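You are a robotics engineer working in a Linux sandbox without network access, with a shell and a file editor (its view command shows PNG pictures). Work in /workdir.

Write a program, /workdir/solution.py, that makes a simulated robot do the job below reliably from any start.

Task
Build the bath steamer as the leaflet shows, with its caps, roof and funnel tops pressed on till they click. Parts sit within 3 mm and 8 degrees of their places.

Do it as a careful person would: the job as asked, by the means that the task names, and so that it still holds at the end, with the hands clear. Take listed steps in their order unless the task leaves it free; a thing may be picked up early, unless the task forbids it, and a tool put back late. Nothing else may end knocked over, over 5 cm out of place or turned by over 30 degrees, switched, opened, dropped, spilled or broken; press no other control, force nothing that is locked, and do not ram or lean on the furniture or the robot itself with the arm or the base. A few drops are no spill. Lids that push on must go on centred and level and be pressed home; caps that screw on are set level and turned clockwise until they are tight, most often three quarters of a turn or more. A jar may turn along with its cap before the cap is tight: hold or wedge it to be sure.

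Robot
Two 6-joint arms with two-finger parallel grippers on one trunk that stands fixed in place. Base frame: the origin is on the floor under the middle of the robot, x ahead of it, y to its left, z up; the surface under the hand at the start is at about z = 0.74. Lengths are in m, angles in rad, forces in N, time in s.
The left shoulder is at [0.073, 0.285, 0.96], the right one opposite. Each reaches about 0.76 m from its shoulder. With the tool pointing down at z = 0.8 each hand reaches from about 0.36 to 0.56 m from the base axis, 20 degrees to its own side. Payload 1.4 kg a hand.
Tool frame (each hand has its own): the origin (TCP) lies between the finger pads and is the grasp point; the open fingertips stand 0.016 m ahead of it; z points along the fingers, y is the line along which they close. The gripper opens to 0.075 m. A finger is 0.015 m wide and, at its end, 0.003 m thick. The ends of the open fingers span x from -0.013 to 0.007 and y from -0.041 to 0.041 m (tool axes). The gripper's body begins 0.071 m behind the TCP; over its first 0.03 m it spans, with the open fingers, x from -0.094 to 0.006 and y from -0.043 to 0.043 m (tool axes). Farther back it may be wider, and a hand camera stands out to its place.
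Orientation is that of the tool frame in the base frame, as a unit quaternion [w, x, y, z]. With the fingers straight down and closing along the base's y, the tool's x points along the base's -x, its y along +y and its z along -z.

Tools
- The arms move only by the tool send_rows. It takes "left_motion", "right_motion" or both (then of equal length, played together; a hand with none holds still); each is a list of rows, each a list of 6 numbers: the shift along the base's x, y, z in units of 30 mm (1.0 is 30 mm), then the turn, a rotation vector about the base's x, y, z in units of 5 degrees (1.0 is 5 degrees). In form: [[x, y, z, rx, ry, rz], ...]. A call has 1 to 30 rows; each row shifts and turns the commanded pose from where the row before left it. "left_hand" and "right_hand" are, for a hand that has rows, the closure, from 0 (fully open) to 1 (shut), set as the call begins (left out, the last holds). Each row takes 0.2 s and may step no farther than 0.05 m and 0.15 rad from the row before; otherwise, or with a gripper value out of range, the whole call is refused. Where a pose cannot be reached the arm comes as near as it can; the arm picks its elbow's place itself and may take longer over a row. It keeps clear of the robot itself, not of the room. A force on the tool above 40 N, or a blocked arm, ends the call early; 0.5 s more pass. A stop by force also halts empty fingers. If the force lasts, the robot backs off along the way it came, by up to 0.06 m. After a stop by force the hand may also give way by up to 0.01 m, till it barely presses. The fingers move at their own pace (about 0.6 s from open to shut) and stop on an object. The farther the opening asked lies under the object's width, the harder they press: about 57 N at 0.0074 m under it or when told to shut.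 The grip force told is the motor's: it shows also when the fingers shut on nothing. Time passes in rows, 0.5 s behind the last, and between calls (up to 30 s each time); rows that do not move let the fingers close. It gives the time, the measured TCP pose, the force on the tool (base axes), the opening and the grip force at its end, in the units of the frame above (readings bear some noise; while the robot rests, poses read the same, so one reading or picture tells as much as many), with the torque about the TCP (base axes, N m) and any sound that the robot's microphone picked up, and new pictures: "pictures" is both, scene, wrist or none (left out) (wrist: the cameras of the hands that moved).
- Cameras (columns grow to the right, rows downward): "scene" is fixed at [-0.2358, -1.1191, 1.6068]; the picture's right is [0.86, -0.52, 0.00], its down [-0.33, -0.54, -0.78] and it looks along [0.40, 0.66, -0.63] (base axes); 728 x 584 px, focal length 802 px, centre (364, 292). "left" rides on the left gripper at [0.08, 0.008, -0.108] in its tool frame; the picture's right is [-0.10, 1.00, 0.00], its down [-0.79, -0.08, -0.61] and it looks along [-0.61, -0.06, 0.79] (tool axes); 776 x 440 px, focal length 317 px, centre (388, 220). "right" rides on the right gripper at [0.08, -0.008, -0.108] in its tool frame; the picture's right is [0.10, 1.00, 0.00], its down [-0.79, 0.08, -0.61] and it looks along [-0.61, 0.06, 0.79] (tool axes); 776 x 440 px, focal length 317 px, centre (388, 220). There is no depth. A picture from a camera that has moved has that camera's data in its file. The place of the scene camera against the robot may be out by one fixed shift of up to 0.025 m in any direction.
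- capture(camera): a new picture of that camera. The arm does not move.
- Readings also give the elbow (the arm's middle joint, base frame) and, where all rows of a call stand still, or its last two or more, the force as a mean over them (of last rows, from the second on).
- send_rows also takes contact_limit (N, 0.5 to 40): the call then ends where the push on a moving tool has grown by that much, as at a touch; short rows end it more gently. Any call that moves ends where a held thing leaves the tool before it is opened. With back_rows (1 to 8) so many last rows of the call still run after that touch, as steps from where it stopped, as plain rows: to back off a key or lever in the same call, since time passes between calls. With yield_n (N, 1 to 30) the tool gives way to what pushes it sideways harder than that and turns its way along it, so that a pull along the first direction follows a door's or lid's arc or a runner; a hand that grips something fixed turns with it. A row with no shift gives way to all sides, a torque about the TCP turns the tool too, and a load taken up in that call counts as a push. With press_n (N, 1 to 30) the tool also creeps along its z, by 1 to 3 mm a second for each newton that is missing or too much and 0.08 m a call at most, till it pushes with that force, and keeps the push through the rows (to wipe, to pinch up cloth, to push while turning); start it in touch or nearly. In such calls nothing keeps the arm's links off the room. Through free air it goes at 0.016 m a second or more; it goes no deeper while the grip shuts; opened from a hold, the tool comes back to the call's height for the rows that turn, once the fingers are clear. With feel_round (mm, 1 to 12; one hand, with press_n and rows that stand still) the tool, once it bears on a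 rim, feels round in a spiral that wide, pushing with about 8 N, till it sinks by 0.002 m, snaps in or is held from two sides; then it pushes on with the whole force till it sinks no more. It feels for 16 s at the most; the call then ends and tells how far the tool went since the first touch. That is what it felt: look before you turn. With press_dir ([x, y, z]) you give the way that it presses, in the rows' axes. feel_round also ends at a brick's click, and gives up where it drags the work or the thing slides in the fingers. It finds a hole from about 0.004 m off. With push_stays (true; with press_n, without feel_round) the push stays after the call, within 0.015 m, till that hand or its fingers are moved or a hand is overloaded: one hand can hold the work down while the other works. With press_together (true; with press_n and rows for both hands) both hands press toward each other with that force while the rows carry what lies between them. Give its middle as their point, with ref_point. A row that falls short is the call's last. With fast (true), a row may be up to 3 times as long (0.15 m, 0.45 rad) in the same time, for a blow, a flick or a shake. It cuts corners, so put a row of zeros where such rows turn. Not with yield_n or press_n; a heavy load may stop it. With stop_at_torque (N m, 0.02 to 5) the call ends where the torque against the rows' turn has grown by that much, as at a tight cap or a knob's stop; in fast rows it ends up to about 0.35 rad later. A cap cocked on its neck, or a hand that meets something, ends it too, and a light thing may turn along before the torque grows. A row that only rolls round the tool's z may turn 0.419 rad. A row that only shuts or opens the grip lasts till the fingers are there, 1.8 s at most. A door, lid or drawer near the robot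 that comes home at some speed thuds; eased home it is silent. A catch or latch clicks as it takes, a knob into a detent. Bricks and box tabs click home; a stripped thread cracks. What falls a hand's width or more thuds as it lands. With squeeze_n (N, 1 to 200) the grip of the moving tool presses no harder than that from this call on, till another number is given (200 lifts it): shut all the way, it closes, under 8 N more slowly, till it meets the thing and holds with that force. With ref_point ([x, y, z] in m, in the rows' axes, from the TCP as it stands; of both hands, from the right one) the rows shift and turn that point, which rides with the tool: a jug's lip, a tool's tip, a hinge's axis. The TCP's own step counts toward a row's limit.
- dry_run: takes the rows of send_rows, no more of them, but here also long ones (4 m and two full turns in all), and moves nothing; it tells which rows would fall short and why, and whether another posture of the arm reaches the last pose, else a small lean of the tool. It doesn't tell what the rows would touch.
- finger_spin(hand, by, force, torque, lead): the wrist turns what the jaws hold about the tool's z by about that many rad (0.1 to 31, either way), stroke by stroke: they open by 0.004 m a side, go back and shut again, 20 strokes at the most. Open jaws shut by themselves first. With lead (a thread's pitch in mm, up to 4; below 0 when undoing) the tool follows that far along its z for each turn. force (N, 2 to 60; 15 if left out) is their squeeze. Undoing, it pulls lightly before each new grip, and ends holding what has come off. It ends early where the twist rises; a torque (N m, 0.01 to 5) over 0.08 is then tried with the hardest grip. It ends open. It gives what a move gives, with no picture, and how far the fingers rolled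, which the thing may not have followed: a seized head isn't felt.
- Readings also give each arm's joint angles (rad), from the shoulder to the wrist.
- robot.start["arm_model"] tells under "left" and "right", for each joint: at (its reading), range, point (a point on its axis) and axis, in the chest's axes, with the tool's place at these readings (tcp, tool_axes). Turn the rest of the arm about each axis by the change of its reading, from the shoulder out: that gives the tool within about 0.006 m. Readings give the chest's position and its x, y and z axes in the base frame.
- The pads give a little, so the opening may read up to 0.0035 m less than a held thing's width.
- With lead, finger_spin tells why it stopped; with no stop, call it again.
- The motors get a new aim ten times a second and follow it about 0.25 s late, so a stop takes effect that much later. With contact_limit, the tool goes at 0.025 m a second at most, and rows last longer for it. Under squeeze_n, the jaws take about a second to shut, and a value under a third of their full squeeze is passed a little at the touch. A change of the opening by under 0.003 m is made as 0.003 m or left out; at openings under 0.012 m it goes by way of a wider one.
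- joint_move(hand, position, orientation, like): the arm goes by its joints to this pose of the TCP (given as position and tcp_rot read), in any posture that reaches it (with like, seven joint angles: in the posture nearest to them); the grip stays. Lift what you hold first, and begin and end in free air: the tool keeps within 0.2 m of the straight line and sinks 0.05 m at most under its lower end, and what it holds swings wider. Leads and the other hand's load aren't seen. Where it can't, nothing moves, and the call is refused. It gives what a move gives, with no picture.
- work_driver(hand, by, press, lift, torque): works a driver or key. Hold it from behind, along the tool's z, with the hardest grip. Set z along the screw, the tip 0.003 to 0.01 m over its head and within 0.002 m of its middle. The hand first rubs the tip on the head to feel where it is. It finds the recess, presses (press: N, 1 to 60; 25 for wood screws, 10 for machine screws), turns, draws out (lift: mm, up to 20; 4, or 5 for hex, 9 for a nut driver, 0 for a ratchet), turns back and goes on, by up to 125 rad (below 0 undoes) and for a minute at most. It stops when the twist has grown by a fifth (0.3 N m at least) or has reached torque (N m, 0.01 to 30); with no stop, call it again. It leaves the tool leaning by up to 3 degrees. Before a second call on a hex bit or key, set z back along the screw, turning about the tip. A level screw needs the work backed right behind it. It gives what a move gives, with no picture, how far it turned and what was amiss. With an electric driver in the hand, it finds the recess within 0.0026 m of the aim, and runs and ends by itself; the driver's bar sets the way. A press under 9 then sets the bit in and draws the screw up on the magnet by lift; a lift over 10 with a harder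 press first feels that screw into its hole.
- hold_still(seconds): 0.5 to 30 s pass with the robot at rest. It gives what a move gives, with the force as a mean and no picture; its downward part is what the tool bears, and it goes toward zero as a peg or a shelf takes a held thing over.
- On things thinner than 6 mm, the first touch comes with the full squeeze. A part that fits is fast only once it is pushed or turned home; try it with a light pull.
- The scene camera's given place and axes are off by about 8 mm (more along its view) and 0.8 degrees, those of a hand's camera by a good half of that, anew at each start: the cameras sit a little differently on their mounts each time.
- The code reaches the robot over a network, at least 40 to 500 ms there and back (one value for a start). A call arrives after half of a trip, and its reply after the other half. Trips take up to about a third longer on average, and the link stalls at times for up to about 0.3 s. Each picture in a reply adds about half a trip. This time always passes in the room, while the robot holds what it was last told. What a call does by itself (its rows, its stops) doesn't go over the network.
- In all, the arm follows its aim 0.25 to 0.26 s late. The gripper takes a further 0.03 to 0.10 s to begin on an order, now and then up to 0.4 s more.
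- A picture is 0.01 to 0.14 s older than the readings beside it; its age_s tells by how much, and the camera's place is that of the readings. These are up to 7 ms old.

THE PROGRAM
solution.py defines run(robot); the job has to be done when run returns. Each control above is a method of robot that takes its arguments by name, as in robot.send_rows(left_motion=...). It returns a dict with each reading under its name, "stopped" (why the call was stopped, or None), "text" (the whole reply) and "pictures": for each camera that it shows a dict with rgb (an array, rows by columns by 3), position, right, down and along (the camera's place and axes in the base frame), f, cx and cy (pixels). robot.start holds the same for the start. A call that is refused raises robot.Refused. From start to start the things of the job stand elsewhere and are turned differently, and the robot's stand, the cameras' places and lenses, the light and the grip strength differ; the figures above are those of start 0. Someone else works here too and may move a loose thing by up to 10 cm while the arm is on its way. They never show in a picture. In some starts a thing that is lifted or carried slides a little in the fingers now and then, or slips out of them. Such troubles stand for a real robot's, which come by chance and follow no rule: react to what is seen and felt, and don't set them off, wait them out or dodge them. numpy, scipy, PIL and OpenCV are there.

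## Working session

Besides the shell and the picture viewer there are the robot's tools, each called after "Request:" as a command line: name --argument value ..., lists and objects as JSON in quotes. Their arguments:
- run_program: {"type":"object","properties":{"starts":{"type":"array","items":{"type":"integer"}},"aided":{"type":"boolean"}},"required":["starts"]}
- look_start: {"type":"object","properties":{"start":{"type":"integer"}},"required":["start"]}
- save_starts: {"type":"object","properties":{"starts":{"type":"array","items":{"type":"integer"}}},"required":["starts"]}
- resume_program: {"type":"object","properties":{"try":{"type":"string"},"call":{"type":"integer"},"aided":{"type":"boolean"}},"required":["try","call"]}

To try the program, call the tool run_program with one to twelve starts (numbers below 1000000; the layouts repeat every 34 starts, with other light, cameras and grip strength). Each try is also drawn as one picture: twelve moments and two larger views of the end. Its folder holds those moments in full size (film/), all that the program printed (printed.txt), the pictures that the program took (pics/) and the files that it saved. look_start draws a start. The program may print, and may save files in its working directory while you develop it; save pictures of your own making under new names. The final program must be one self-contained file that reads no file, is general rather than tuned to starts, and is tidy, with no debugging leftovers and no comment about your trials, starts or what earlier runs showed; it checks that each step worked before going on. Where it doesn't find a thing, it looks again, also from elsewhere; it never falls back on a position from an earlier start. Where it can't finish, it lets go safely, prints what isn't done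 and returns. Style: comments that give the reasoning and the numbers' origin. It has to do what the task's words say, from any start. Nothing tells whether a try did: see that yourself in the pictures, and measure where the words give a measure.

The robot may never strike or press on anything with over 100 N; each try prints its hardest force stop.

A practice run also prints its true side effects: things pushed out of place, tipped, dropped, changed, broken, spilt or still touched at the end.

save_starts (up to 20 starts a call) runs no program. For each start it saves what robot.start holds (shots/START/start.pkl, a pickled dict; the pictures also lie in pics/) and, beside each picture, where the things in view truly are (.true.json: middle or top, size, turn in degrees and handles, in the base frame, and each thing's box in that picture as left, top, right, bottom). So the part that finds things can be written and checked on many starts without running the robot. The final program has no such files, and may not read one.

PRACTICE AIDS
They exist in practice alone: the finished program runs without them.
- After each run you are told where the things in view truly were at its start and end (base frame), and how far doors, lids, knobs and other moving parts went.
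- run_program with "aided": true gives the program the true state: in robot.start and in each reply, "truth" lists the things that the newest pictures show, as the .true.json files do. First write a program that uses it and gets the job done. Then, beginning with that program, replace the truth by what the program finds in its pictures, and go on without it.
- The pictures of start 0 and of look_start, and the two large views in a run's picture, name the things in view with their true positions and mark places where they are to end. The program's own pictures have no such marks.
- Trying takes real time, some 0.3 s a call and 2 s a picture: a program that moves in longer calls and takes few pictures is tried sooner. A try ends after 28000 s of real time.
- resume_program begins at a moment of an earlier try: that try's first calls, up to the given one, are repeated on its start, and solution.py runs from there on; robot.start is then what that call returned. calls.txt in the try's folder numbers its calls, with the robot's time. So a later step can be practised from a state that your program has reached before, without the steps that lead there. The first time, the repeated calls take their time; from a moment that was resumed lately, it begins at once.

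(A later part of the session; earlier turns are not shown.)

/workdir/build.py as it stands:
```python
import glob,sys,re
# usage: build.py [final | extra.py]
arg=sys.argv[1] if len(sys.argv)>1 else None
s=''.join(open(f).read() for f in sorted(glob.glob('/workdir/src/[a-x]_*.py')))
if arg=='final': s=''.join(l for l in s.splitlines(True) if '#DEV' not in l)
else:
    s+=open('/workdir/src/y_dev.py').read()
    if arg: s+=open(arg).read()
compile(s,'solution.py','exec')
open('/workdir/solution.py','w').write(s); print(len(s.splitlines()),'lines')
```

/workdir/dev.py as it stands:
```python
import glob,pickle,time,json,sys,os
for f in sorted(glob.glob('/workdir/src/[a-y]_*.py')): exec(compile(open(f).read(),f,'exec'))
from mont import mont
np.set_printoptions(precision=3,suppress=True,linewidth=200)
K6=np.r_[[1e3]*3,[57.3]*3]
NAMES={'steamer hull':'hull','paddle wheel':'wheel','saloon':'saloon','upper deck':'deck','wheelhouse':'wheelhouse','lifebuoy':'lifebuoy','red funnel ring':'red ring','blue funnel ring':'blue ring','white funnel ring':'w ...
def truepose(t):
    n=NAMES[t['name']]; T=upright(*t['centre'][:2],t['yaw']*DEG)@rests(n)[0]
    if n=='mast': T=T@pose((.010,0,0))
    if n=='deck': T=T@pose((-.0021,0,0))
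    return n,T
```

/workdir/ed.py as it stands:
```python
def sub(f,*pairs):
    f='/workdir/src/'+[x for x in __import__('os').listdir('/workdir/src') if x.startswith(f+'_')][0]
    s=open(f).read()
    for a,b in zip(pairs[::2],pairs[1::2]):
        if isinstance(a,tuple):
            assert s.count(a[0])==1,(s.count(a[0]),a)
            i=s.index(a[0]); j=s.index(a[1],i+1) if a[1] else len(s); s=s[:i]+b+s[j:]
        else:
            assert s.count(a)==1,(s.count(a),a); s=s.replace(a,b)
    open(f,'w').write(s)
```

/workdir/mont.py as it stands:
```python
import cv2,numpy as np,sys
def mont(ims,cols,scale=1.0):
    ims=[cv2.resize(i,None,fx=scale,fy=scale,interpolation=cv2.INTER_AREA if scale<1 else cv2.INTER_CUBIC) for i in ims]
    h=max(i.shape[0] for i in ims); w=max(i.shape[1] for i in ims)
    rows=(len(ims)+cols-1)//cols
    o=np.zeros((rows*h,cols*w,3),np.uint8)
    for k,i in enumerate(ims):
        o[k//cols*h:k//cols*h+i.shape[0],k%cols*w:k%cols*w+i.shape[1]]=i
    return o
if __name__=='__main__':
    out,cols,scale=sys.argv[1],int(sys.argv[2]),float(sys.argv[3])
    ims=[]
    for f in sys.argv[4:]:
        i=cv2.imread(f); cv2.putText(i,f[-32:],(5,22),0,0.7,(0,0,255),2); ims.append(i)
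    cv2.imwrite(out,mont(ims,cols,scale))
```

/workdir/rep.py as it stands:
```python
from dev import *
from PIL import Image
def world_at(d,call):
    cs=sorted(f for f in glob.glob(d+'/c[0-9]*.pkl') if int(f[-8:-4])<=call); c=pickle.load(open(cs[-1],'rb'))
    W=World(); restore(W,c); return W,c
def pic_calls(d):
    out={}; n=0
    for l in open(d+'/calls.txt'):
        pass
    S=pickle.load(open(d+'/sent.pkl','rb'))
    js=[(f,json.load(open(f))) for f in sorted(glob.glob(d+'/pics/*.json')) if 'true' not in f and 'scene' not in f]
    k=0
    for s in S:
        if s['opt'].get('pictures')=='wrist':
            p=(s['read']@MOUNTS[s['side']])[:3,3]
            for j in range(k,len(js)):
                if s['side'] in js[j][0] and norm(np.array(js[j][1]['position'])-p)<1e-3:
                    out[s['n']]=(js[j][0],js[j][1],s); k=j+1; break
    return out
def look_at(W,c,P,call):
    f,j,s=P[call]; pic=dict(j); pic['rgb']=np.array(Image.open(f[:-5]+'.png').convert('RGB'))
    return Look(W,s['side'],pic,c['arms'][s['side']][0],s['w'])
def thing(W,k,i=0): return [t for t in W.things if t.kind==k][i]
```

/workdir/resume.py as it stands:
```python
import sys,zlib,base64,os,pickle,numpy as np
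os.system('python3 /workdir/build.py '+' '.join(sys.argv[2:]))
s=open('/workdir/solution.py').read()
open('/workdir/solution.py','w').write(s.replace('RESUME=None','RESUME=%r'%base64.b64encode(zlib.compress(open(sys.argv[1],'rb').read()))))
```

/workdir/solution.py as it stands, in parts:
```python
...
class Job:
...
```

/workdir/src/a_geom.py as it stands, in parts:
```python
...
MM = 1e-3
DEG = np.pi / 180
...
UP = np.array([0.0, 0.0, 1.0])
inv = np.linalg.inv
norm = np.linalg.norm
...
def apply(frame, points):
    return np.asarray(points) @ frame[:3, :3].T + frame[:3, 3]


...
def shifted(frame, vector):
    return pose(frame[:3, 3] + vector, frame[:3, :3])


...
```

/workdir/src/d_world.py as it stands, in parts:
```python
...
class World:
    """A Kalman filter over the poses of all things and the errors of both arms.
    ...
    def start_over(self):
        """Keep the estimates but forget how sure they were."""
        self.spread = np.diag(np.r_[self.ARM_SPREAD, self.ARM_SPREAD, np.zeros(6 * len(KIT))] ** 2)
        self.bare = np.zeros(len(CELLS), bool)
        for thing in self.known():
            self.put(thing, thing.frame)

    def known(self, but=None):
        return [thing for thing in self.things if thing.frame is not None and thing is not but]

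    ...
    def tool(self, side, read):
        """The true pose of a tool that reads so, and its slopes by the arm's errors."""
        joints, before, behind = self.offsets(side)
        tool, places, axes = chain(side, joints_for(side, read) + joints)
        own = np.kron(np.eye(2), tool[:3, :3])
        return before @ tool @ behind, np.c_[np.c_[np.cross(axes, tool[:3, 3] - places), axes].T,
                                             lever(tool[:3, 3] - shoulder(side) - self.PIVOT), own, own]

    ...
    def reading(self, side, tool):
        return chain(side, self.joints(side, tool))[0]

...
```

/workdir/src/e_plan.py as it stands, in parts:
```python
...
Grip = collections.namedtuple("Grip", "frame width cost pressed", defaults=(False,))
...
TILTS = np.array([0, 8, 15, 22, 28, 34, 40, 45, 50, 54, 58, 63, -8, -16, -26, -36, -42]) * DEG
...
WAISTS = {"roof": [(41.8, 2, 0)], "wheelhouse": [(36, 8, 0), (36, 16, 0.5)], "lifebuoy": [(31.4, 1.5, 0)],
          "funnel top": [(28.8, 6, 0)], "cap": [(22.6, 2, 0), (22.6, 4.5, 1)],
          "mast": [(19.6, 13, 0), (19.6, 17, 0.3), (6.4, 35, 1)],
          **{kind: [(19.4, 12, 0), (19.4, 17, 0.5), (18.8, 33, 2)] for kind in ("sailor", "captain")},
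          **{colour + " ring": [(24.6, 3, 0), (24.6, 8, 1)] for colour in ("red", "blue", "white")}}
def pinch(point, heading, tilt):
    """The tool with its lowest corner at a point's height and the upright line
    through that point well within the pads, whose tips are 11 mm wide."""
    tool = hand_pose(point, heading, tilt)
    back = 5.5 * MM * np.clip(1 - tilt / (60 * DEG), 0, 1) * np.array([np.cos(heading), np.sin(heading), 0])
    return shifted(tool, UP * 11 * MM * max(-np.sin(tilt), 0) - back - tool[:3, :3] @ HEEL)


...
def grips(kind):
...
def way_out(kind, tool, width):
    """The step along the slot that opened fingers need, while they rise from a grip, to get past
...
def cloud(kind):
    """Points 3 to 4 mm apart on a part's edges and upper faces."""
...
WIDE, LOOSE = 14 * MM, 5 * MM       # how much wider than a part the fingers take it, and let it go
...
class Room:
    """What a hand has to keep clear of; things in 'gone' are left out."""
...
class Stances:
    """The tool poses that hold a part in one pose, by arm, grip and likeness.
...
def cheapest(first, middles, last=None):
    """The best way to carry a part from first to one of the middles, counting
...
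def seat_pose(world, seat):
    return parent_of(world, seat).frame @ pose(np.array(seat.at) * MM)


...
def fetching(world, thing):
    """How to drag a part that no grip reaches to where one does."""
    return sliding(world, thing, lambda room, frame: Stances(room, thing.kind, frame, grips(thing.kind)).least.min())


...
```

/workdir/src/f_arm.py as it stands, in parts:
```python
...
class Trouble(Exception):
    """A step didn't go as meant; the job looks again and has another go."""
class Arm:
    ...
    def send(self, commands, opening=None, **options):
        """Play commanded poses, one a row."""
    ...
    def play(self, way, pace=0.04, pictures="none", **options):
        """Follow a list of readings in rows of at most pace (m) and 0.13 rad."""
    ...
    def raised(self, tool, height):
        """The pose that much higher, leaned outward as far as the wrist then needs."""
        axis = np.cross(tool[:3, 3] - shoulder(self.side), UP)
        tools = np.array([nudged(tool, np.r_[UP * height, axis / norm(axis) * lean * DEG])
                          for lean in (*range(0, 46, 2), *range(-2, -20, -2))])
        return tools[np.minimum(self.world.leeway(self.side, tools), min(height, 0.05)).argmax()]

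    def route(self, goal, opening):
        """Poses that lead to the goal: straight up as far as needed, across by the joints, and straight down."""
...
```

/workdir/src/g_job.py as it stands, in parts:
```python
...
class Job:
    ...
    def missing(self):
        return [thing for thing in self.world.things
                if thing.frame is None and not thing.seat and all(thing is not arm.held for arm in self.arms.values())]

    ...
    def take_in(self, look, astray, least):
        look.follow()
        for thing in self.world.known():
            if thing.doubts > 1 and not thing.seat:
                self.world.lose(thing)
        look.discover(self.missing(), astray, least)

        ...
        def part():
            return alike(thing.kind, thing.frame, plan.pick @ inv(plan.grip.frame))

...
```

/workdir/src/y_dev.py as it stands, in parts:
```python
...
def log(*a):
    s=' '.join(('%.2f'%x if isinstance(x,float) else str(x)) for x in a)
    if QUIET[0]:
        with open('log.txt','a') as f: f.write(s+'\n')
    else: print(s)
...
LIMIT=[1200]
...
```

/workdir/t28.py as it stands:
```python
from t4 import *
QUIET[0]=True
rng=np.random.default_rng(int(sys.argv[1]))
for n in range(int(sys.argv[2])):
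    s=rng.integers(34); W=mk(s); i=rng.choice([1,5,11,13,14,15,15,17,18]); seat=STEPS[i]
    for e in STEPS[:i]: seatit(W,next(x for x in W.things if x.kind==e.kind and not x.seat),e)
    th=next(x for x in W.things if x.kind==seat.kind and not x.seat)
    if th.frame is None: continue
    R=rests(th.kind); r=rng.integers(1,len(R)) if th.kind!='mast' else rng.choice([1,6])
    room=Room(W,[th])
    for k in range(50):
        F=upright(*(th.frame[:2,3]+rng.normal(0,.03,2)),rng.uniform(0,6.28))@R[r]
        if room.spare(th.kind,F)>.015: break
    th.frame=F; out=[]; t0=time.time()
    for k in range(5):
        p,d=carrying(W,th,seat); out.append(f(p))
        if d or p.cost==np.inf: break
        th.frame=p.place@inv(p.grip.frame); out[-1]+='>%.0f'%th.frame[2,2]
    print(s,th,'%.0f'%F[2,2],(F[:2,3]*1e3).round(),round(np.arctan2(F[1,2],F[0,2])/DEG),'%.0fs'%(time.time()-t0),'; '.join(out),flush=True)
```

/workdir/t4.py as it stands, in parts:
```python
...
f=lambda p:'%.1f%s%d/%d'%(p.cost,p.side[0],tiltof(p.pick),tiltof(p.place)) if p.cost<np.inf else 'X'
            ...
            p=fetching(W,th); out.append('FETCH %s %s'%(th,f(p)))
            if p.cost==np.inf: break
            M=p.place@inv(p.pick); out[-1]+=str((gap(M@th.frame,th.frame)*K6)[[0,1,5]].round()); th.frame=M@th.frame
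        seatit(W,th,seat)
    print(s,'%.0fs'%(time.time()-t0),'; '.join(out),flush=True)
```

```bash
cd /workdir && cat > /tmp/e.py <<'E'
from ed import sub
sub('e',
('''    return grips(kind) + [Grip(inv(frame)''','''def way_out('''),
'''    tools = [inv(frame) @ pinch(waist, heading + turn, tilt) for turn in (0, np.pi) for tilt in TILTS]
    return grips(kind) + [Grip(tool, width * MM, 0) for tool in tools
                          if tool[2, 2] > -0.4 or way_out(kind, tool, width * MM) is not None]


''',
('''def seat_stances(room, seat):''','''def berth_of'''),
'''def seat_stances(room, seat, holds=None):
    return Stances(room, seat.kind, seat_pose(room.world, seat), holds or grips(seat.kind), LOOSE, (seat.entry + 12) * MM)


''',
"holds), seat_stances(room, seat)\n","holds), seat_stances(room, seat, holds)\n")
E
PYTHONPATH=/workdir python3 /tmp/e.py
export OMP_NUM_THREADS=1 OPENBLAS_NUM_THREADS=1; (timeout 500 python3 t28.py 1 25 > /tmp/o1 2>&1 & timeout 500 python3 t28.py 2 25 > /tmp/o2 2>&1; wait); cat /tmp/o1 /tmp/o2
```

```text
25 captain 0 [ 616. -310.] 112 4s 9.1r50/-40>1; 3.0r0/0
29 wheelhouse -1 [ 745. -202.] -80 7s 10.8r58/-32>-0; 4.7r-40/50
28 sailor 0 [ 556. -352.] -76 19s 6.0r8/8>0; 7.2r-40/50>1; 1.2r0/0
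25 red ring 0 [ 393. -403.] 145 1s 5.7r48/-42
10 captain 0 [324.  83.] 101 59s 6.0r8/8>0; 6.0r8/8>0; 6.0r8/8>0; 6.0r8/8>0; 6.0r8/8>0
16 red ring 0 [ 207. -428.] -11 3s 5.7r-32/58
33 wheelhouse 0 [ 439. -461.] -81 7s 6.0r8/8>0; 4.5r48/-42
12 mast 0 [ 577. -283.] 165 22s X
31 wheelhouse -1 [ 329. -365.] 123 11s 10.5r50/-40>-0; 4.7r-40/50
11 sailor 0 [ 536. -196.] -89 4s 7.1r-40/50>1; 1.1r-8/-8
1 red ring 0 [ 282. -152.] 69 14s 6.0l8/8>0; 5.6l-40/50
16 cap -1 [345.  28.] 80 10s 10.5r50/-40>-0; 6.3r-40/50>1; 0.3r8/8
29 mast 0 [ 391. -130.] -101 1s 5.6r-36/54
14 sailor 0 [ 262. -390.] -130 21s 6.1r0/0>0; 6.2r48/-42
28 sailor 0 [ 531. -354.] -148 3s 7.2r50/-40>1; 1.2r0/0
30 cap -1 [435. 134.] -131 11s 11.0l50/-40>-0; 6.5l-36/54
22 cap 0 [444. 275.] 76 1s 6.4l-36/54
29 sailor 0 [ 767. -490.] 59 7s X
4 wheelhouse 0 [ 255. -140.] 143 13s 6.4r-8/-8>0; 4.5r48/-42
0 mast 0 [ 379. -572.] -132 3s 5.9r-36/54
26 wheelhouse -1 [ 388. -120.] -138 10s 10.5r50/-40>-0; 5.5r-27/63
14 sailor 0 [ 246. -353.] 99 3s 7.1r48/-42
6 mast 0 [ 590. -122.] -12 14s X
19 sailor 0 [378.  21.] 124 4s 8.8l50/-40>1; 2.8r8/8
23 mast 0 [ 772. -328.] 114 11s X
30 captain 0 [ 299. -280.] 39 18s 6.0r8/8>0; 5.2r-40/50
16 cap 0 [322.  61.] -54 11s 6.0r8/8>0; 6.3r-40/50>1; 0.3r8/8
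6 mast 0 [ 616. -175.] 14 14s 8.1r28/28>0; 6.7r-36/54>1; 0.7r15/15
17 mast 0 [ 382. -385.] 139 3s 6.7r50/-40>1; 0.7r15/15
15 mast 0 [ 440. -376.] 147 3s 6.7r50/-40>1; 0.7r15/15
12 red ring 0 [ 538. -491.] -143 2s 5.6r54/-36
5 red ring 0 [ 522. -392.] 36 11s 6.2r8/8>0; 6.9l-27/63
21 mast 0 [ 367. -145.] 107 2s 6.7l50/-40>1; 0.7r15/15
0 mast 0 [ 353. -470.] 160 5s 8.4r45/-45>1; 0.7r15/15
8 cap 0 [367. 339.] 2 9s 6.0l8/8>0; 6.3l-40/50
13 sailor 0 [ 258. -213.] 75 4s 7.2l50/-40>1; 1.2r0/0
5 captain 0 [ 568. -472.] 66 14s X
19 cap -1 [554. 268.] -138 8s 10.5l50/-40>-0; 6.3l-40/50
8 sailor 0 [ 328. -136.] -137 4s 9.4r45/-45>1; 2.9r8/8
1 wheelhouse 0 [333. 182.] -163 1s 8.3l-32/58
```

```bash
cd /workdir && cat > /tmp/e.py <<'E'
from ed import sub
sub('e',
('''def holds_on(thing):''','''def way_out('''),
'''def from_above(frame, height, turns, width):
    """Grips on a fallen part, that high up its axis and turned from its direction by so many degrees."""
    point, heading = apply(frame, UP * height) - UP * 4 * MM, np.arctan2(frame[1, 2], frame[0, 2])
    return [Grip(inv(frame) @ pinch(point, heading + turn * DEG, tilt), width, 0) for turn in turns for tilt in TILTS]


def holds_on(thing):
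    """The grips on a loose part. A round one that has fallen over can also be taken
    as it lies, by its waist or end to end, so as to be turned."""
    kind, frame = thing.kind, thing.frame
    if kind not in WAISTS or frame[2, 2] > 0.9:
        return grips(kind)
    (width, height, _), length = WAISTS[kind][0], cloud(kind)[:, 2].max()
    more = from_above(frame, (height + 4) * MM, (0, 180), width * MM)
    if kind != "mast":
        more += from_above(frame, length / 2, (90, -90), length)
    return grips(kind) + [grip for grip in more
                          if grip.frame[2, 2] > -0.4 or way_out(kind, grip.frame, grip.width) is not None]


''',
'''    if direct.cost < 3.5:
''','''    if direct.cost < 3.5 or cheapest(None, [last]).cost == np.inf:
''',
'''    top = {"saloon": 29.4''','''    if thing.kind == "mast" and thing.frame[2, 2] < 0.9:       # even aslant, as the closing pads turn its pole
        return from_above(thing.frame, 45 * MM, (0, 25, -25, 45, -45, 180, 155, -155, 135, -135), 11 * MM)
    top = {"saloon": 29.4''',
"Stances(room, thing.kind, frame, grips(thing.kind)).least.min())","Stances(room, thing.kind, frame, holds).least.min())",
'''to where one does."""
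''','''to where one does."""
    holds = holds_on(thing)
''')
E
PYTHONPATH=/workdir python3 /tmp/e.py
python3 - <<'E'
s=open('/workdir/t28.py').read()
s=s.replace("        if d or p.cost==np.inf: break\n","""        if p.cost==np.inf:
            if cheapest(None,[seat_stances(Room(W,[th]),seat)]).cost==np.inf: out.append('noaccess'); break
            p=fetching(W,th); d=False; out.append('FETCH '+f(p))
        if d or p.cost==np.inf: break
""")
open('/workdir/t28.py','w').write(s)
E
export OMP_NUM_THREADS=1 OPENBLAS_NUM_THREADS=1; (timeout 560 python3 t28.py 1 25 > /tmp/o1 2>&1 & timeout 560 python3 t28.py 2 25 > /tmp/o2 2>&1; wait); cat /tmp/o1 /tmp/o2 | grep -E "X|Err|File"; wc -l /tmp/o1 /tmp/o2
```

```text
10 captain 0 [324.  83.] 101 2s X; noaccess
12 mast 0 [ 577. -283.] 165 25s X; FETCH X
29 sailor 0 [ 767. -490.] 59 19s X; FETCH X
6 mast 0 [ 590. -122.] -12 16s X; FETCH X
23 mast 0 [ 772. -328.] 114 11s X; FETCH X
  21 /tmp/o1
  19 /tmp/o2
  40 total
```

```bash
cd /workdir && cat > t29.py <<'E'
# replay the survey of runs
from rep import *
import dev; dev.log=lambda *a:None
for d in sys.argv[1:]:
    t0=time.time(); P=pic_calls(d); cs=sorted(int(f[-8:-4]) for f in glob.glob(d+'/c[0-9]*.pkl')); W0,c=world_at(d,cs[0]); W=World()
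    job=Job.__new__(Job); job.world=W; job.arms={}
    first={}
    for least in (.65,.5):
        W.start_over()
        for n in sorted(P):
            if n<=cs[0]:
                job.take_in(look_at(W,c,P,n),False,least)
                for t in W.known(): first.setdefault(t,(least,n))
    diff=[(t,(t.frame[:2,3]*1e3).round()) for t in W.known() if min([norm(u.frame[:3,3]-t.frame[:3,3]) for u in W0.known() if u.kind==t.kind]+[1])>.008]
    print(d,'%.0fs'%(time.time()-t0),'missing',job.missing(),'differ',diff,'late',[(t,v) for t,v in first.items() if v[0]<.6],flush=True)
E
export OMP_NUM_THREADS=1 OPENBLAS_NUM_THREADS=1; (timeout 560 python3 t29.py runs/024_start{24,22,19,21,25,14,18} > /tmp/o1 2>&1 & timeout 560 python3 t29.py runs/024_start{20,27,28,30,31} runs/023_start{9,10} > /tmp/o2 2>&1; wait); cat /tmp/o1 /tmp/o2
```

```text
runs/024_start24 17s missing [] differ [(saloon, array([638.,  45.]))] late []
runs/024_start22 14s missing [] differ [(mast, array([ 580., -306.])), (white ring, array([ 328., -476.])), (funnel top, array([ 250., -490.])), (blue ring, array([ 309., -546.])), (white ring, array([ 519., -489.]))] late [(mast, (0.5, 10))]
runs/024_start19 17s missing [] differ [(hull, array([ 509., -107.])), (deck, array([407., 276.])), (saloon, array([660.,  40.])), (wheel, array([730., 229.])), (roof, array([ 500., -339.])), (wheelhouse, array([531., 174.])), (mast, array([ 577., -405.])), (red ring, array([ 533., -412.])), (funnel top, array([ 490., -483.])), (cap, array([535., 257.])), (red ring, array([622., -84.])), (blue ring, array([ 675., -191.])), (white ring, array([ 671., -268.])), (funnel top, array([ 368., -543.])), (cap, array([587., 259.]))] late [(captain, (0.5, 1))]
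runs/024_start21 19s missing [] differ [(white ring, array([ 436., -486.])), (funnel top, array([ 607., -496.]))] late []
runs/024_start25 17s missing [] differ [] late []
runs/024_start14 17s missing [] differ [] late []
runs/024_start18 17s missing [] differ [] late []
runs/024_start20 17s missing [] differ [] late []
runs/024_start27 19s missing [] differ [(hull, array([ 435., -186.]))] late [(captain, (0.5, 1)), (hull, (0.5, 10))]
runs/024_start28 17s missing [] differ [] late []
runs/024_start30 17s missing [] differ [] late []
runs/024_start31 18s missing [] differ [] late []
runs/023_start9 17s missing [captain] differ [] late [(lifebuoy, (0.5, 3))]
runs/023_start10 10s missing [sailor, funnel top, red ring, blue ring, white ring, funnel top] differ [] late [(lifebuoy, (0.5, 13))]
```

```bash
cd /workdir && ls runs/024_start19/c0{09,1}* | tr '\n' ' '; echo "LIMIT[0]=175" > x_lim.py; python3 resume.py runs/024_start19/c0114.pkl x_lim.py
```

```text
runs/024_start19/c0092.pkl runs/024_start19/c0107.pkl runs/024_start19/c0108.pkl runs/024_start19/c0112.pkl runs/024_start19/c0114.pkl runs/024_start19/c0129.pkl runs/024_start19/c0133.pkl runs/024_start19/c0148.pkl runs/024_start19/c0149.pkl runs/024_start19/c0164.pkl runs/024_start19/c0165.pkl runs/024_start19/c0180.pkl 2094 lines
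```

Request:
resume_program --try "024_start19" --call 114

```text
start 19: the program ran to its end; ended at 377 s after 70 calls; force stops 0; side effects: none; picture: runs/025_start19/film.png
truly, at the start (base frame, m): steamer hull middle [0.503, -0.108, 0.806], turned -90.0 degrees; paddle wheel middle [0.725, 0.226, 0.766], turned -147.0 degrees; saloon middle [0.654, 0.038, 0.755], turned 76.0 degrees; upper deck middle [0.403, 0.271, 0.753], turned -90.0 degrees; wheelhouse middle [0.527, 0.172, 0.757], turned 101.0 degrees; lifebuoy middle [0.328, -0.132, 0.745], turned -69.0 degrees; red funnel ring middle [0.527, -0.413, 0.748], turned -115.0 degrees; blue funnel ring middle [0.669, -0.193, 0.748], turned -63.0 degrees; white funnel ring middle [0.318, -0.28, 0.748], turned -33.0 degrees; white funnel ring middle [0.665, -0.269, 0.748], turned -86.0 degrees; blue funnel ring middle [0.37, -0.201, 0.748], turned -41.0 degrees; red funnel ring middle [0.617, -0.086, 0.748], turned -157.0 degrees; toy captain middle [0.398, -0.407, 0.763], turned 102.0 degrees; toy sailor middle [0.374, 0.048, 0.763], turned -138.0 degrees; mast middle [0.58, -0.406, 0.788], turned -180.0 degrees; bearing cap middle [0.583, 0.257, 0.746], turned -119.0 degrees
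truly, at the end (base frame, m): steamer hull middle [0.502, -0.108, 0.806], turned -92.0 degrees; paddle wheel middle [0.507, 0.043, 0.78], turned 88.0 degrees; saloon middle [0.503, -0.08, 0.791], turned 88.0 degrees; upper deck middle [0.355, 0.202, 0.753], turned -90.0 degrees; wheelhouse middle [0.527, 0.172, 0.757], turned 101.0 degrees; lifebuoy middle [0.328, -0.132, 0.745], turned -69.0 degrees; red funnel ring middle [0.527, -0.413, 0.748], turned -115.0 degrees; blue funnel ring middle [0.669, -0.193, 0.748], turned -63.0 degrees; white funnel ring middle [0.318, -0.28, 0.748], turned -33.0 degrees; white funnel ring middle [0.665, -0.269, 0.748], turned -86.0 degrees; blue funnel ring middle [0.37, -0.201, 0.748], turned -41.0 degrees; red funnel ring middle [0.617, -0.086, 0.748], turned -157.0 degrees; toy captain middle [0.398, -0.407, 0.763], turned 102.0 degrees; toy sailor middle [0.374, 0.048, 0.763], turned -138.0 degrees; mast middle [0.58, -0.406, 0.788], turned -180.0 degrees; bearing cap middle [0.545, 0.042, 0.792], turned -178.0 degrees
limit
```

```bash
cd /workdir && grep -v votes runs/025_start19/log.txt | cut -c1-130 | head -70
```

```text
saloon None inf False call 114 
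CLEAR None inf
FETCH 4.60
  at [-0.5  0.4 -0.7  0.   0.5 -0. ] [-2.6  1.  -0.3]
  press [ 1.8 -0.4 -2.3 -0.  -0.2 -0. ] [-5.   1.3  1. ]
  press [ 1.  -0.1 -5.2 -0.  -0.2 -0. ] [ 1.5 -1.1  1.4]
  press [ 1.7 -0.6 -6.1 -0.1 -0.2 -0.1] [-3.4  1.5  0.8]
  press [ 3.5 -1.4 -6.3 -0.4 -1.  -0. ] [ 1.8 -1.3  3.4]
  press [ 3.8 -0.7 -7.2 -0.4 -1.  -0. ] [-4.1  0.1  2.3]
  press [ 3.8 -1.1 -7.4 -0.4 -0.9 -0. ] [-0.4 -0.1  5.2]
  press [ 3.2 -1.4 -8.1 -0.2 -0.9 -0.1] [-3.6  1.   6.7]
  press [ 4.4 -1.4 -8.5 -0.4 -1.1 -0. ] [ 0.5 -1.   8.6]
  press [ 4.  -2.  -9.3 -0.3 -1.   0. ] [-4.4  1.7  7.6]
  slid [ 6.4 -3.2 -8.5 -0.4 -1.5 -1. ] [-1.1  1.   5.8]
  slid [ 7.5 -3.8 -8.1 -0.5 -1.6 -0.6] [ 5.1 -2.4  5.6]
  slid [ 7.6 -3.4 -8.4 -0.5 -2.  -0.7] [ 4.  -2.7  7.1]
  slid [ 8.5 -3.8 -8.5 -0.3 -1.8 -0.8] [ 3.4 -2.6  6. ]
  slid [ 8.6 -4.  -8.5 -0.2 -1.7 -0.5] [ 2.4 -2.2  6. ]
  slid [ 8.7 -3.5 -8.8 -0.  -1.9 -0.7] [ 1.2 -0.4  6.1]
  slid [ 8.4 -2.5 -8.8  0.1 -2.  -0.6] [ 3.5 -1.6  6.4]
  slid [ 8.8 -2.6 -8.6 -0.  -2.2 -0.4] [ 3.3 -2.6  6.6]
  slid [ 8.9 -2.  -9.1  0.3 -2.  -0.2] [ 1.5 -1.3  5.8]
  slid [ 9.4 -1.8 -9.1  0.5 -1.9 -0.3] [ 3.2 -0.6  6.4]
saloon left 4.42 True call 140 [45, 45]
  look 142 wheel:0.54
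  at [-0.3 -0.4 -0.3  0.4  0.1  0.2] [-3.5 -1.1  0.8]
  width 51.50 52.00 [ 2.2 -0.5  1.6]
  hold 0.72 [-0.6  0.1  0.5  0.1  0.1  0.1]
  hold 0.71 [-0.5  0.   0.7  0.1 -0.1  0.1]
  resettle [0.4 0.3 2.3] [-4.7  1.1 -0.6]
  h 97.80 [-0.8  0.7 -1.8] [ 2.2 -1.6  0. ]
  h 95.30 [-0.1 -0.2  0.6] [ 0.6 -1.  -0.6]
  h 92.80 [-0.8  0.1  1.1] [ 3.3 -1.9  0.5]
  h 89.80 [-0.7 -0.1  0.7] [ 1.7 -1.5  0.7]
  h 5.00 [-0.5  0.2  1.8] [ 1.6 -0.7 -0.2]
  h -3.00 [-1.4 -1.   2. ] [-0.7  1.6  0.3]
  hold 0.67 [-0.4 -0.3  0.4  0.4 -0.2  0.1]
  look 164 white ring:0.52
  look 167 funnel top:0.00
  sits [0.2 0.7 0.7 0.2 0.1 0.1] 0
deck left 3.75 False call 167 [8, 8]
  at [-0.2  0.4  0.6 -0.5 -0.1 -0.1] [0.1 0.2 1. ]
  width 57.00 57.80 [-1.6  0.9  2.3]
  hold 0.72 [-0.7 -0.   0.5  0.3  0.4  0. ]
  sits [ 2.1 -0.4  0.1  0.  -0.  -0.1] 0
real 103.16 cpu 10.96 calls 184
```

```bash
cd /workdir && cat > x_drop.py <<'E'

LIMIT[0]=1500
_fit=Job.fit_in; DONE=set()
def fit_in(job,seat,plan):
    arm=job.arm; t=arm.held
    rng=np.random.default_rng(int(abs(job.world.hull.frame[0,3])*1e6))
    if t not in DONE and (t.kind in ('mast','sailor','captain','wheelhouse','lifebuoy') or rng.random()<.4):
        DONE.add(t)
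        way=arm.route(arm.raised(shifted(plan.place,UP*(seat.entry+12)*MM),.05),arm.opening)
        k=int(rng.uniform(.15,.8)*len(way))+1
        arm.trim[:]=0; arm.play([job.world.reading(arm.side,w) for w in way[:k]],.045)
        arm.send([arm.command],arm.width+.012)
        t.last,arm.held=arm.tool@arm.hold,None
        log('DROP',t,t.last[:3,3]*1e3)
        raise Trouble('dropped')
    DONE.add(t)
    return _fit(job,seat,plan)
Job.fit_in=fit_in
E
python3 build.py x_drop.py
```

```text
2111 lines
```

Request:
run_program --starts '[32,34,35,36,37,40]'

```text
start 32: the program ran to its end; ended at 1534 s after 518 calls; force stops 0; side effects: none; picture: runs/026_start32/film.png
truly, at the start (base frame, m): steamer hull middle [0.453, -0.208, 0.806], turned -90.0 degrees; paddle wheel middle [0.454, 0.069, 0.766], turned -116.0 degrees; saloon middle [0.682, 0.153, 0.755], turned -150.0 degrees; upper deck middle [0.3, -0.034, 0.753], turned 128.0 degrees; wheelhouse middle [0.563, -0.124, 0.757], turned 68.0 degrees; lifebuoy middle [0.542, -0.274, 0.745], turned -8.0 degrees; red funnel ring middle [0.325, -0.56, 0.748], turned 83.0 degrees; blue funnel ring middle [0.402, -0.608, 0.748], turned 112.0 degrees; white funnel ring middle [0.342, -0.386, 0.748], turned -28.0 degrees; white funnel ring middle [0.455, -0.652, 0.748], turned -49.0 degrees; blue funnel ring middle [0.549, -0.361, 0.748], turned 32.0 degrees; red funnel ring middle [0.278, -0.418, 0.748], turned 78.0 degrees; toy captain middle [0.389, -0.468, 0.763], turned 161.0 degrees; toy sailor middle [0.321, -0.33, 0.763], turned 114.0 degrees; mast middle [0.477, -0.528, 0.788], turned 108.0 degrees; bearing cap middle [0.603, 0.008, 0.746], turned 12.0 degrees
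truly, at the end (base frame, m): steamer hull middle [0.452, -0.208, 0.806], turned -92.0 degrees; paddle wheel middle [0.458, -0.058, 0.78], turned -92.0 degrees; saloon middle [0.453, -0.18, 0.791], turned -92.0 degrees; upper deck middle [0.453, -0.183, 0.819], turned -92.0 degrees; wheelhouse middle [0.562, -0.124, 0.757], turned 68.0 degrees; lifebuoy middle [0.318, -0.544, 0.745], turned -42.0 degrees; red funnel ring middle [0.452, -0.205, 0.855], turned -100.0 degrees; blue funnel ring middle [0.452, -0.204, 0.823], turned 121.0 degrees; white funnel ring middle [0.453, -0.204, 0.839], turned -55.0 degrees; white funnel ring middle [0.454, -0.155, 0.839], turned 21.0 degrees; blue funnel ring middle [0.455, -0.155, 0.855], turned -171.0 degrees; red funnel ring middle [0.454, -0.155, 0.823], turned 164.0 degrees; toy captain middle [0.369, 0.053, 0.763], turned 93.0 degrees; toy sailor middle [0.321, -0.33, 0.763], turned 114.0 degrees; mast middle [0.413, -0.653, 0.788], turned 59.0 degrees; bearing cap middle [0.42, -0.055, 0.792], turned 66.0 degrees
Not done: funnel top, wheelhouse, roof, mast, lifebuoy, sailor, captain

start 34: the program ran to its end; ended at 3141 s after 803 calls; force stops 0; side effects: none; picture: runs/026_start34/film.png
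truly, at the start (base frame, m): steamer hull middle [0.371, -0.192, 0.806], turned -91.0 degrees; paddle wheel middle [0.3, 0.052, 0.766], turned -79.0 degrees; saloon middle [0.51, 0.072, 0.755], turned -103.0 degrees; upper deck middle [0.285, 0.21, 0.753], turned 140.0 degrees; wheelhouse middle [0.265, -0.218, 0.757], turned 24.0 degrees; lifebuoy middle [0.481, -0.363, 0.745], turned -177.0 degrees; red funnel ring middle [0.212, -0.296, 0.748], turned 99.0 degrees; blue funnel ring middle [0.273, -0.401, 0.748], turned -9.0 degrees; white funnel ring middle [0.468, -0.064, 0.748], turned 37.0 degrees; white funnel ring middle [0.293, -0.494, 0.748], turned 63.0 degrees; blue funnel ring middle [0.569, -0.233, 0.748], turned 34.0 degrees; red funnel ring middle [0.492, -0.443, 0.748], turned -118.0 degrees; toy captain middle [0.194, -0.563, 0.763], turned 11.0 degrees; toy sailor middle [0.491, -0.284, 0.763], turned 21.0 degrees; mast middle [0.347, -0.494, 0.788], turned -87.0 degrees; bearing cap middle [0.404, 0.23, 0.746], turned 113.0 degrees
truly, at the end (base frame, m): steamer hull middle [0.372, -0.192, 0.806], turned -92.0 degrees; paddle wheel middle [0.377, -0.041, 0.78], turned -93.0 degrees; saloon middle [0.373, -0.164, 0.791], turned -92.0 degrees; upper deck middle [0.373, -0.168, 0.819], turned -93.0 degrees; wheelhouse middle [0.265, -0.218, 0.757], turned 24.0 degrees; lifebuoy middle [0.481, -0.363, 0.745], turned -177.0 degrees; red funnel ring middle [0.212, -0.296, 0.748], turned 99.0 degrees; blue funnel ring middle [0.374, -0.259, 0.789], turned 155.0 degrees; white funnel ring middle [0.374, -0.139, 0.839], turned 102.0 degrees; blue funnel ring middle [0.371, -0.189, 0.823], turned 168.0 degrees; red funnel ring middle [0.374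, -0.138, 0.823], turned 101.0 degrees; toy captain middle [0.194, -0.563, 0.763], turned 11.0 degrees; toy sailor middle [0.491, -0.284, 0.763], turned 21.0 degrees; mast middle [0.347, -0.494, 0.788], turned -87.0 degrees; bearing cap middle [0.416, -0.042, 0.792], turned -149.0 degrees; wheelhouse roof middle [0.261, -0.131, 0.747], turned -80.0 degrees
Not done: white ring, blue ring, red ring, funnel top, funnel top, wheelhouse, roof, mast, lifebuoy, sailor, captain

start 35: the program ran to its end; ended at 2696 s after 820 calls; force stops 0; side effects: none; picture: runs/026_start35/film.png
truly, at the start (base frame, m): steamer hull middle [0.399, -0.069, 0.806], turned -92.0 degrees; paddle wheel middle [0.222, 0.067, 0.766], turned 180.0 degrees; saloon middle [0.487, 0.299, 0.755], turned 178.0 degrees; upper deck middle [0.294, 0.31, 0.753], turned 84.0 degrees; wheelhouse middle [0.311, 0.158, 0.757], turned 2.0 degrees; lifebuoy middle [0.514, -0.387, 0.745], turned -38.0 degrees; red funnel ring middle [0.307, -0.174, 0.748], turned 57.0 degrees; blue funnel ring middle [0.491, -0.217, 0.748], turned -94.0 degrees; white funnel ring middle [0.251, -0.217, 0.748], turned 116.0 degrees; white funnel ring middle [0.504, -0.109, 0.748], turned -3.0 degrees; blue funnel ring middle [0.234, -0.052, 0.748], turned -99.0 degrees; red funnel ring middle [0.456, -0.267, 0.748], turned 81.0 degrees; toy captain middle [0.37, -0.282, 0.763], turned -151.0 degrees; toy sailor middle [0.302, -0.005, 0.763], turned -162.0 degrees; mast middle [0.5, -0.447, 0.788], turned 180.0 degrees; bearing cap middle [0.505, 0.223, 0.746], turned 149.0 degrees
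truly, at the end (base frame, m): steamer hull middle [0.4, -0.069, 0.806], turned -93.0 degrees; paddle wheel middle [0.407, 0.082, 0.78], turned 88.0 degrees; saloon middle [0.402, -0.041, 0.791], turned 87.0 degrees; upper deck middle [0.402, -0.045, 0.819], turned -92.0 degrees; lifebuoy middle [0.514, -0.387, 0.745], turned -38.0 degrees; red funnel ring middle [0.403, -0.016, 0.823], turned -26.0 degrees; blue funnel ring middle [0.4, -0.066, 0.823], turned -158.0 degrees; white funnel ring middle [0.403, -0.016, 0.839], turned -78.0 degrees; white funnel ring middle [0.401, -0.066, 0.839], turned -149.0 degrees; blue funnel ring middle [0.403, -0.016, 0.855], turned -46.0 degrees; red funnel ring middle [0.4, -0.067, 0.855], turned -140.0 degrees; toy captain middle [0.37, -0.282, 0.763], turned -151.0 degrees; toy sailor middle [0.302, -0.005, 0.763], turned -162.0 degrees; mast middle [0.5, -0.447, 0.788], turned 180.0 degrees; bearing cap middle [0.369, 0.083, 0.792], turned -138.0 degrees; bearing cap middle [0.445, 0.08, 0.792], turned 123.0 degrees
Not done: wheelhouse, roof, mast, lifebuoy, sailor, captain

start 36: the program ran to its end; ended at 1949 s after 422 calls; force stops 0; side effects: none; picture: runs/026_start36/film.png
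truly, at the start (base frame, m): steamer hull middle [0.4, -0.128, 0.806], turned 91.0 degrees; paddle wheel middle [0.507, -0.171, 0.766], turned 167.0 degrees; saloon middle [0.522, 0.121, 0.755], turned 178.0 degrees; upper deck middle [0.31, 0.158, 0.753], turned 54.0 degrees; wheelhouse middle [0.502, -0.061, 0.757], turned -24.0 degrees; lifebuoy middle [0.335, -0.406, 0.745], turned 67.0 degrees; red funnel ring middle [0.422, -0.579, 0.748], turned 134.0 degrees; blue funnel ring middle [0.569, -0.356, 0.748], turned 164.0 degrees; white funnel ring middle [0.292, -0.303, 0.748], turned -8.0 degrees; white funnel ring middle [0.596, -0.282, 0.748], turned 42.0 degrees; blue funnel ring middle [0.268, -0.541, 0.748], turned -75.0 degrees; red funnel ring middle [0.675, -0.51, 0.748], turned -176.0 degrees; toy captain middle [0.517, -0.302, 0.763], turned 101.0 degrees; toy sailor middle [0.426, -0.372, 0.763], turned -80.0 degrees; mast middle [0.263, -0.142, 0.788], turned -65.0 degrees; bearing cap middle [0.469, 0.222, 0.746], turned -140.0 degrees
truly, at the end (base frame, m): steamer hull middle [0.4, -0.128, 0.806], turned 91.0 degrees; paddle wheel middle [0.588, -0.319, 0.773], turned 82.0 degrees; saloon middle [0.522, 0.121, 0.755], turned 178.0 degrees; upper deck middle [0.31, 0.158, 0.753], turned 54.0 degrees; wheelhouse middle [0.502, -0.061, 0.757], turned -24.0 degrees; lifebuoy middle [0.335, -0.406, 0.745], turned 67.0 degrees; red funnel ring middle [0.422, -0.579, 0.748], turned 134.0 degrees; blue funnel ring middle [0.569, -0.356, 0.748], turned 164.0 degrees; white funnel ring middle [0.292, -0.303, 0.748], turned -8.0 degrees; white funnel ring middle [0.612, -0.281, 0.748], turned 98.0 degrees; blue funnel ring middle [0.268, -0.541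, 0.748], turned -75.0 degrees; red funnel ring middle [0.675, -0.51, 0.748], turned -176.0 degrees; toy captain middle [0.533, -0.346, 0.75], turned 19.0 degrees; toy sailor middle [0.426, -0.372, 0.763], turned -80.0 degrees; mast middle [0.263, -0.142, 0.788], turned -65.0 degrees; bearing cap middle [0.469, 0.222, 0.746], turned -140.0 degrees
Not done: wheel, cap, cap, saloon, deck, red ring, blue ring, white ring, white ring, blue ring, red ring, funnel top, funnel top, wheelhouse, roof, mast, lifebuoy, sailor, captain

start 37: the program ran to its end; ended at 1907 s after 676 calls; force stops 0; side effects: none; picture: runs/026_start37/film.png
truly, at the start (base frame, m): steamer hull middle [0.512, -0.226, 0.806], turned -91.0 degrees; paddle wheel middle [0.508, 0.043, 0.766], turned -158.0 degrees; saloon middle [0.651, 0.09, 0.755], turned 179.0 degrees; upper deck middle [0.374, 0.149, 0.753], turned -120.0 degrees; wheelhouse middle [0.306, -0.075, 0.757], turned -37.0 degrees; lifebuoy middle [0.316, -0.291, 0.745], turned -64.0 degrees; red funnel ring middle [0.548, -0.557, 0.748], turned -85.0 degrees; blue funnel ring middle [0.481, -0.462, 0.748], turned -18.0 degrees; white funnel ring middle [0.488, -0.624, 0.748], turned -141.0 degrees; white funnel ring middle [0.325, -0.638, 0.748], turned -68.0 degrees; blue funnel ring middle [0.406, -0.198, 0.748], turned -56.0 degrees; red funnel ring middle [0.417, -0.635, 0.748], turned 174.0 degrees; toy captain middle [0.416, -0.443, 0.763], turned 21.0 degrees; toy sailor middle [0.346, -0.537, 0.763], turned -169.0 degrees; mast middle [0.368, -0.262, 0.788], turned -77.0 degrees; bearing cap middle [0.383, -0.074, 0.746], turned 180.0 degrees
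truly, at the end (base frame, m): steamer hull middle [0.509, -0.223, 0.806], turned -94.0 degrees; paddle wheel middle [0.522, -0.073, 0.781], turned -93.0 degrees; saloon middle [0.511, -0.195, 0.791], turned -94.0 degrees; upper deck middle [0.511, -0.199, 0.819], turned -93.0 degrees; wheelhouse middle [0.508, -0.262, 0.832], turned -114.0 degrees; lifebuoy middle [0.515, -0.132, 0.82], turned 73.0 degrees; red funnel ring middle [0.51, -0.22, 0.855], turned -94.0 degrees; blue funnel ring middle [0.513, -0.171, 0.855], turned 30.0 degrees; white funnel ring middle [0.51, -0.22, 0.839], turned 152.0 degrees; white funnel ring middle [0.513, -0.171, 0.839], turned -120.0 degrees; blue funnel ring middle [0.51, -0.22, 0.823], turned -24.0 degrees; red funnel ring middle [0.513, -0.17, 0.823], turned -32.0 degrees; toy captain middle [0.402, -0.657, 0.763], turned 122.0 degrees; toy sailor middle [0.585, -0.063, 0.75], turned 158.0 degrees; mast middle [0.5, -0.346, 0.824], turned -93.0 degrees; bearing cap middle [0.558, -0.076, 0.792], turned 122.0 degrees
Not done: sailor, captain

start 40: the program ran to its end; ended at 915 s after 373 calls; force stops 0; side effects: none; picture: runs/026_start40/film.png
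truly, at the start (base frame, m): steamer hull middle [0.478, -0.057, 0.806], turned -87.0 degrees; paddle wheel middle [0.571, 0.211, 0.766], turned -124.0 degrees; saloon middle [0.6, 0.361, 0.755], turned -179.0 degrees; upper deck middle [0.363, 0.347, 0.753], turned -69.0 degrees; wheelhouse middle [0.37, 0.124, 0.757], turned -117.0 degrees; lifebuoy middle [0.641, 0.064, 0.745], turned -20.0 degrees; red funnel ring middle [0.623, -0.023, 0.748], turned 41.0 degrees; blue funnel ring middle [0.584, -0.333, 0.748], turned -95.0 degrees; white funnel ring middle [0.507, -0.377, 0.748], turned 24.0 degrees; white funnel ring middle [0.329, -0.379, 0.748], turned 96.0 degrees; blue funnel ring middle [0.666, -0.17, 0.748], turned 174.0 degrees; red funnel ring middle [0.555, -0.489, 0.748], turned 34.0 degrees; toy captain middle [0.342, -0.019, 0.763], turned 103.0 degrees; toy sailor middle [0.376, -0.413, 0.763], turned -121.0 degrees; mast middle [0.586, -0.118, 0.788], turned -175.0 degrees; bearing cap middle [0.346, 0.021, 0.746], turned 178.0 degrees
truly, at the end (base frame, m): steamer hull middle [0.477, -0.057, 0.806], turned -89.0 degrees; paddle wheel middle [0.474, 0.093, 0.78], turned 92.0 degrees; saloon middle [0.477, -0.029, 0.791], turned 92.0 degrees; upper deck middle [0.477, -0.033, 0.819], turned -89.0 degrees; wheelhouse middle [0.37, 0.124, 0.757], turned -117.0 degrees; lifebuoy middle [0.641, 0.064, 0.745], turned -20.0 degrees; red funnel ring middle [0.623, -0.023, 0.748], turned 41.0 degrees; blue funnel ring middle [0.477, -0.054, 0.823], turned -34.0 degrees; white funnel ring middle [0.476, -0.004, 0.839], turned 161.0 degrees; white funnel ring middle [0.477, -0.054, 0.839], turned 80.0 degrees; blue funnel ring middle [0.547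, -0.059, 0.748], turned 66.0 degrees; red funnel ring middle [0.476, -0.004, 0.823], turned 23.0 degrees; toy captain middle [0.342, -0.019, 0.763], turned 103.0 degrees; toy sailor middle [0.376, -0.413, 0.763], turned -121.0 degrees; mast middle [0.586, -0.118, 0.788], turned -175.0 degrees; bearing cap middle [0.435, 0.093, 0.792], turned 10.0 degrees
Not done: blue ring, red ring, funnel top, funnel top, wheelhouse, roof, mast, lifebuoy, sailor, captain
```

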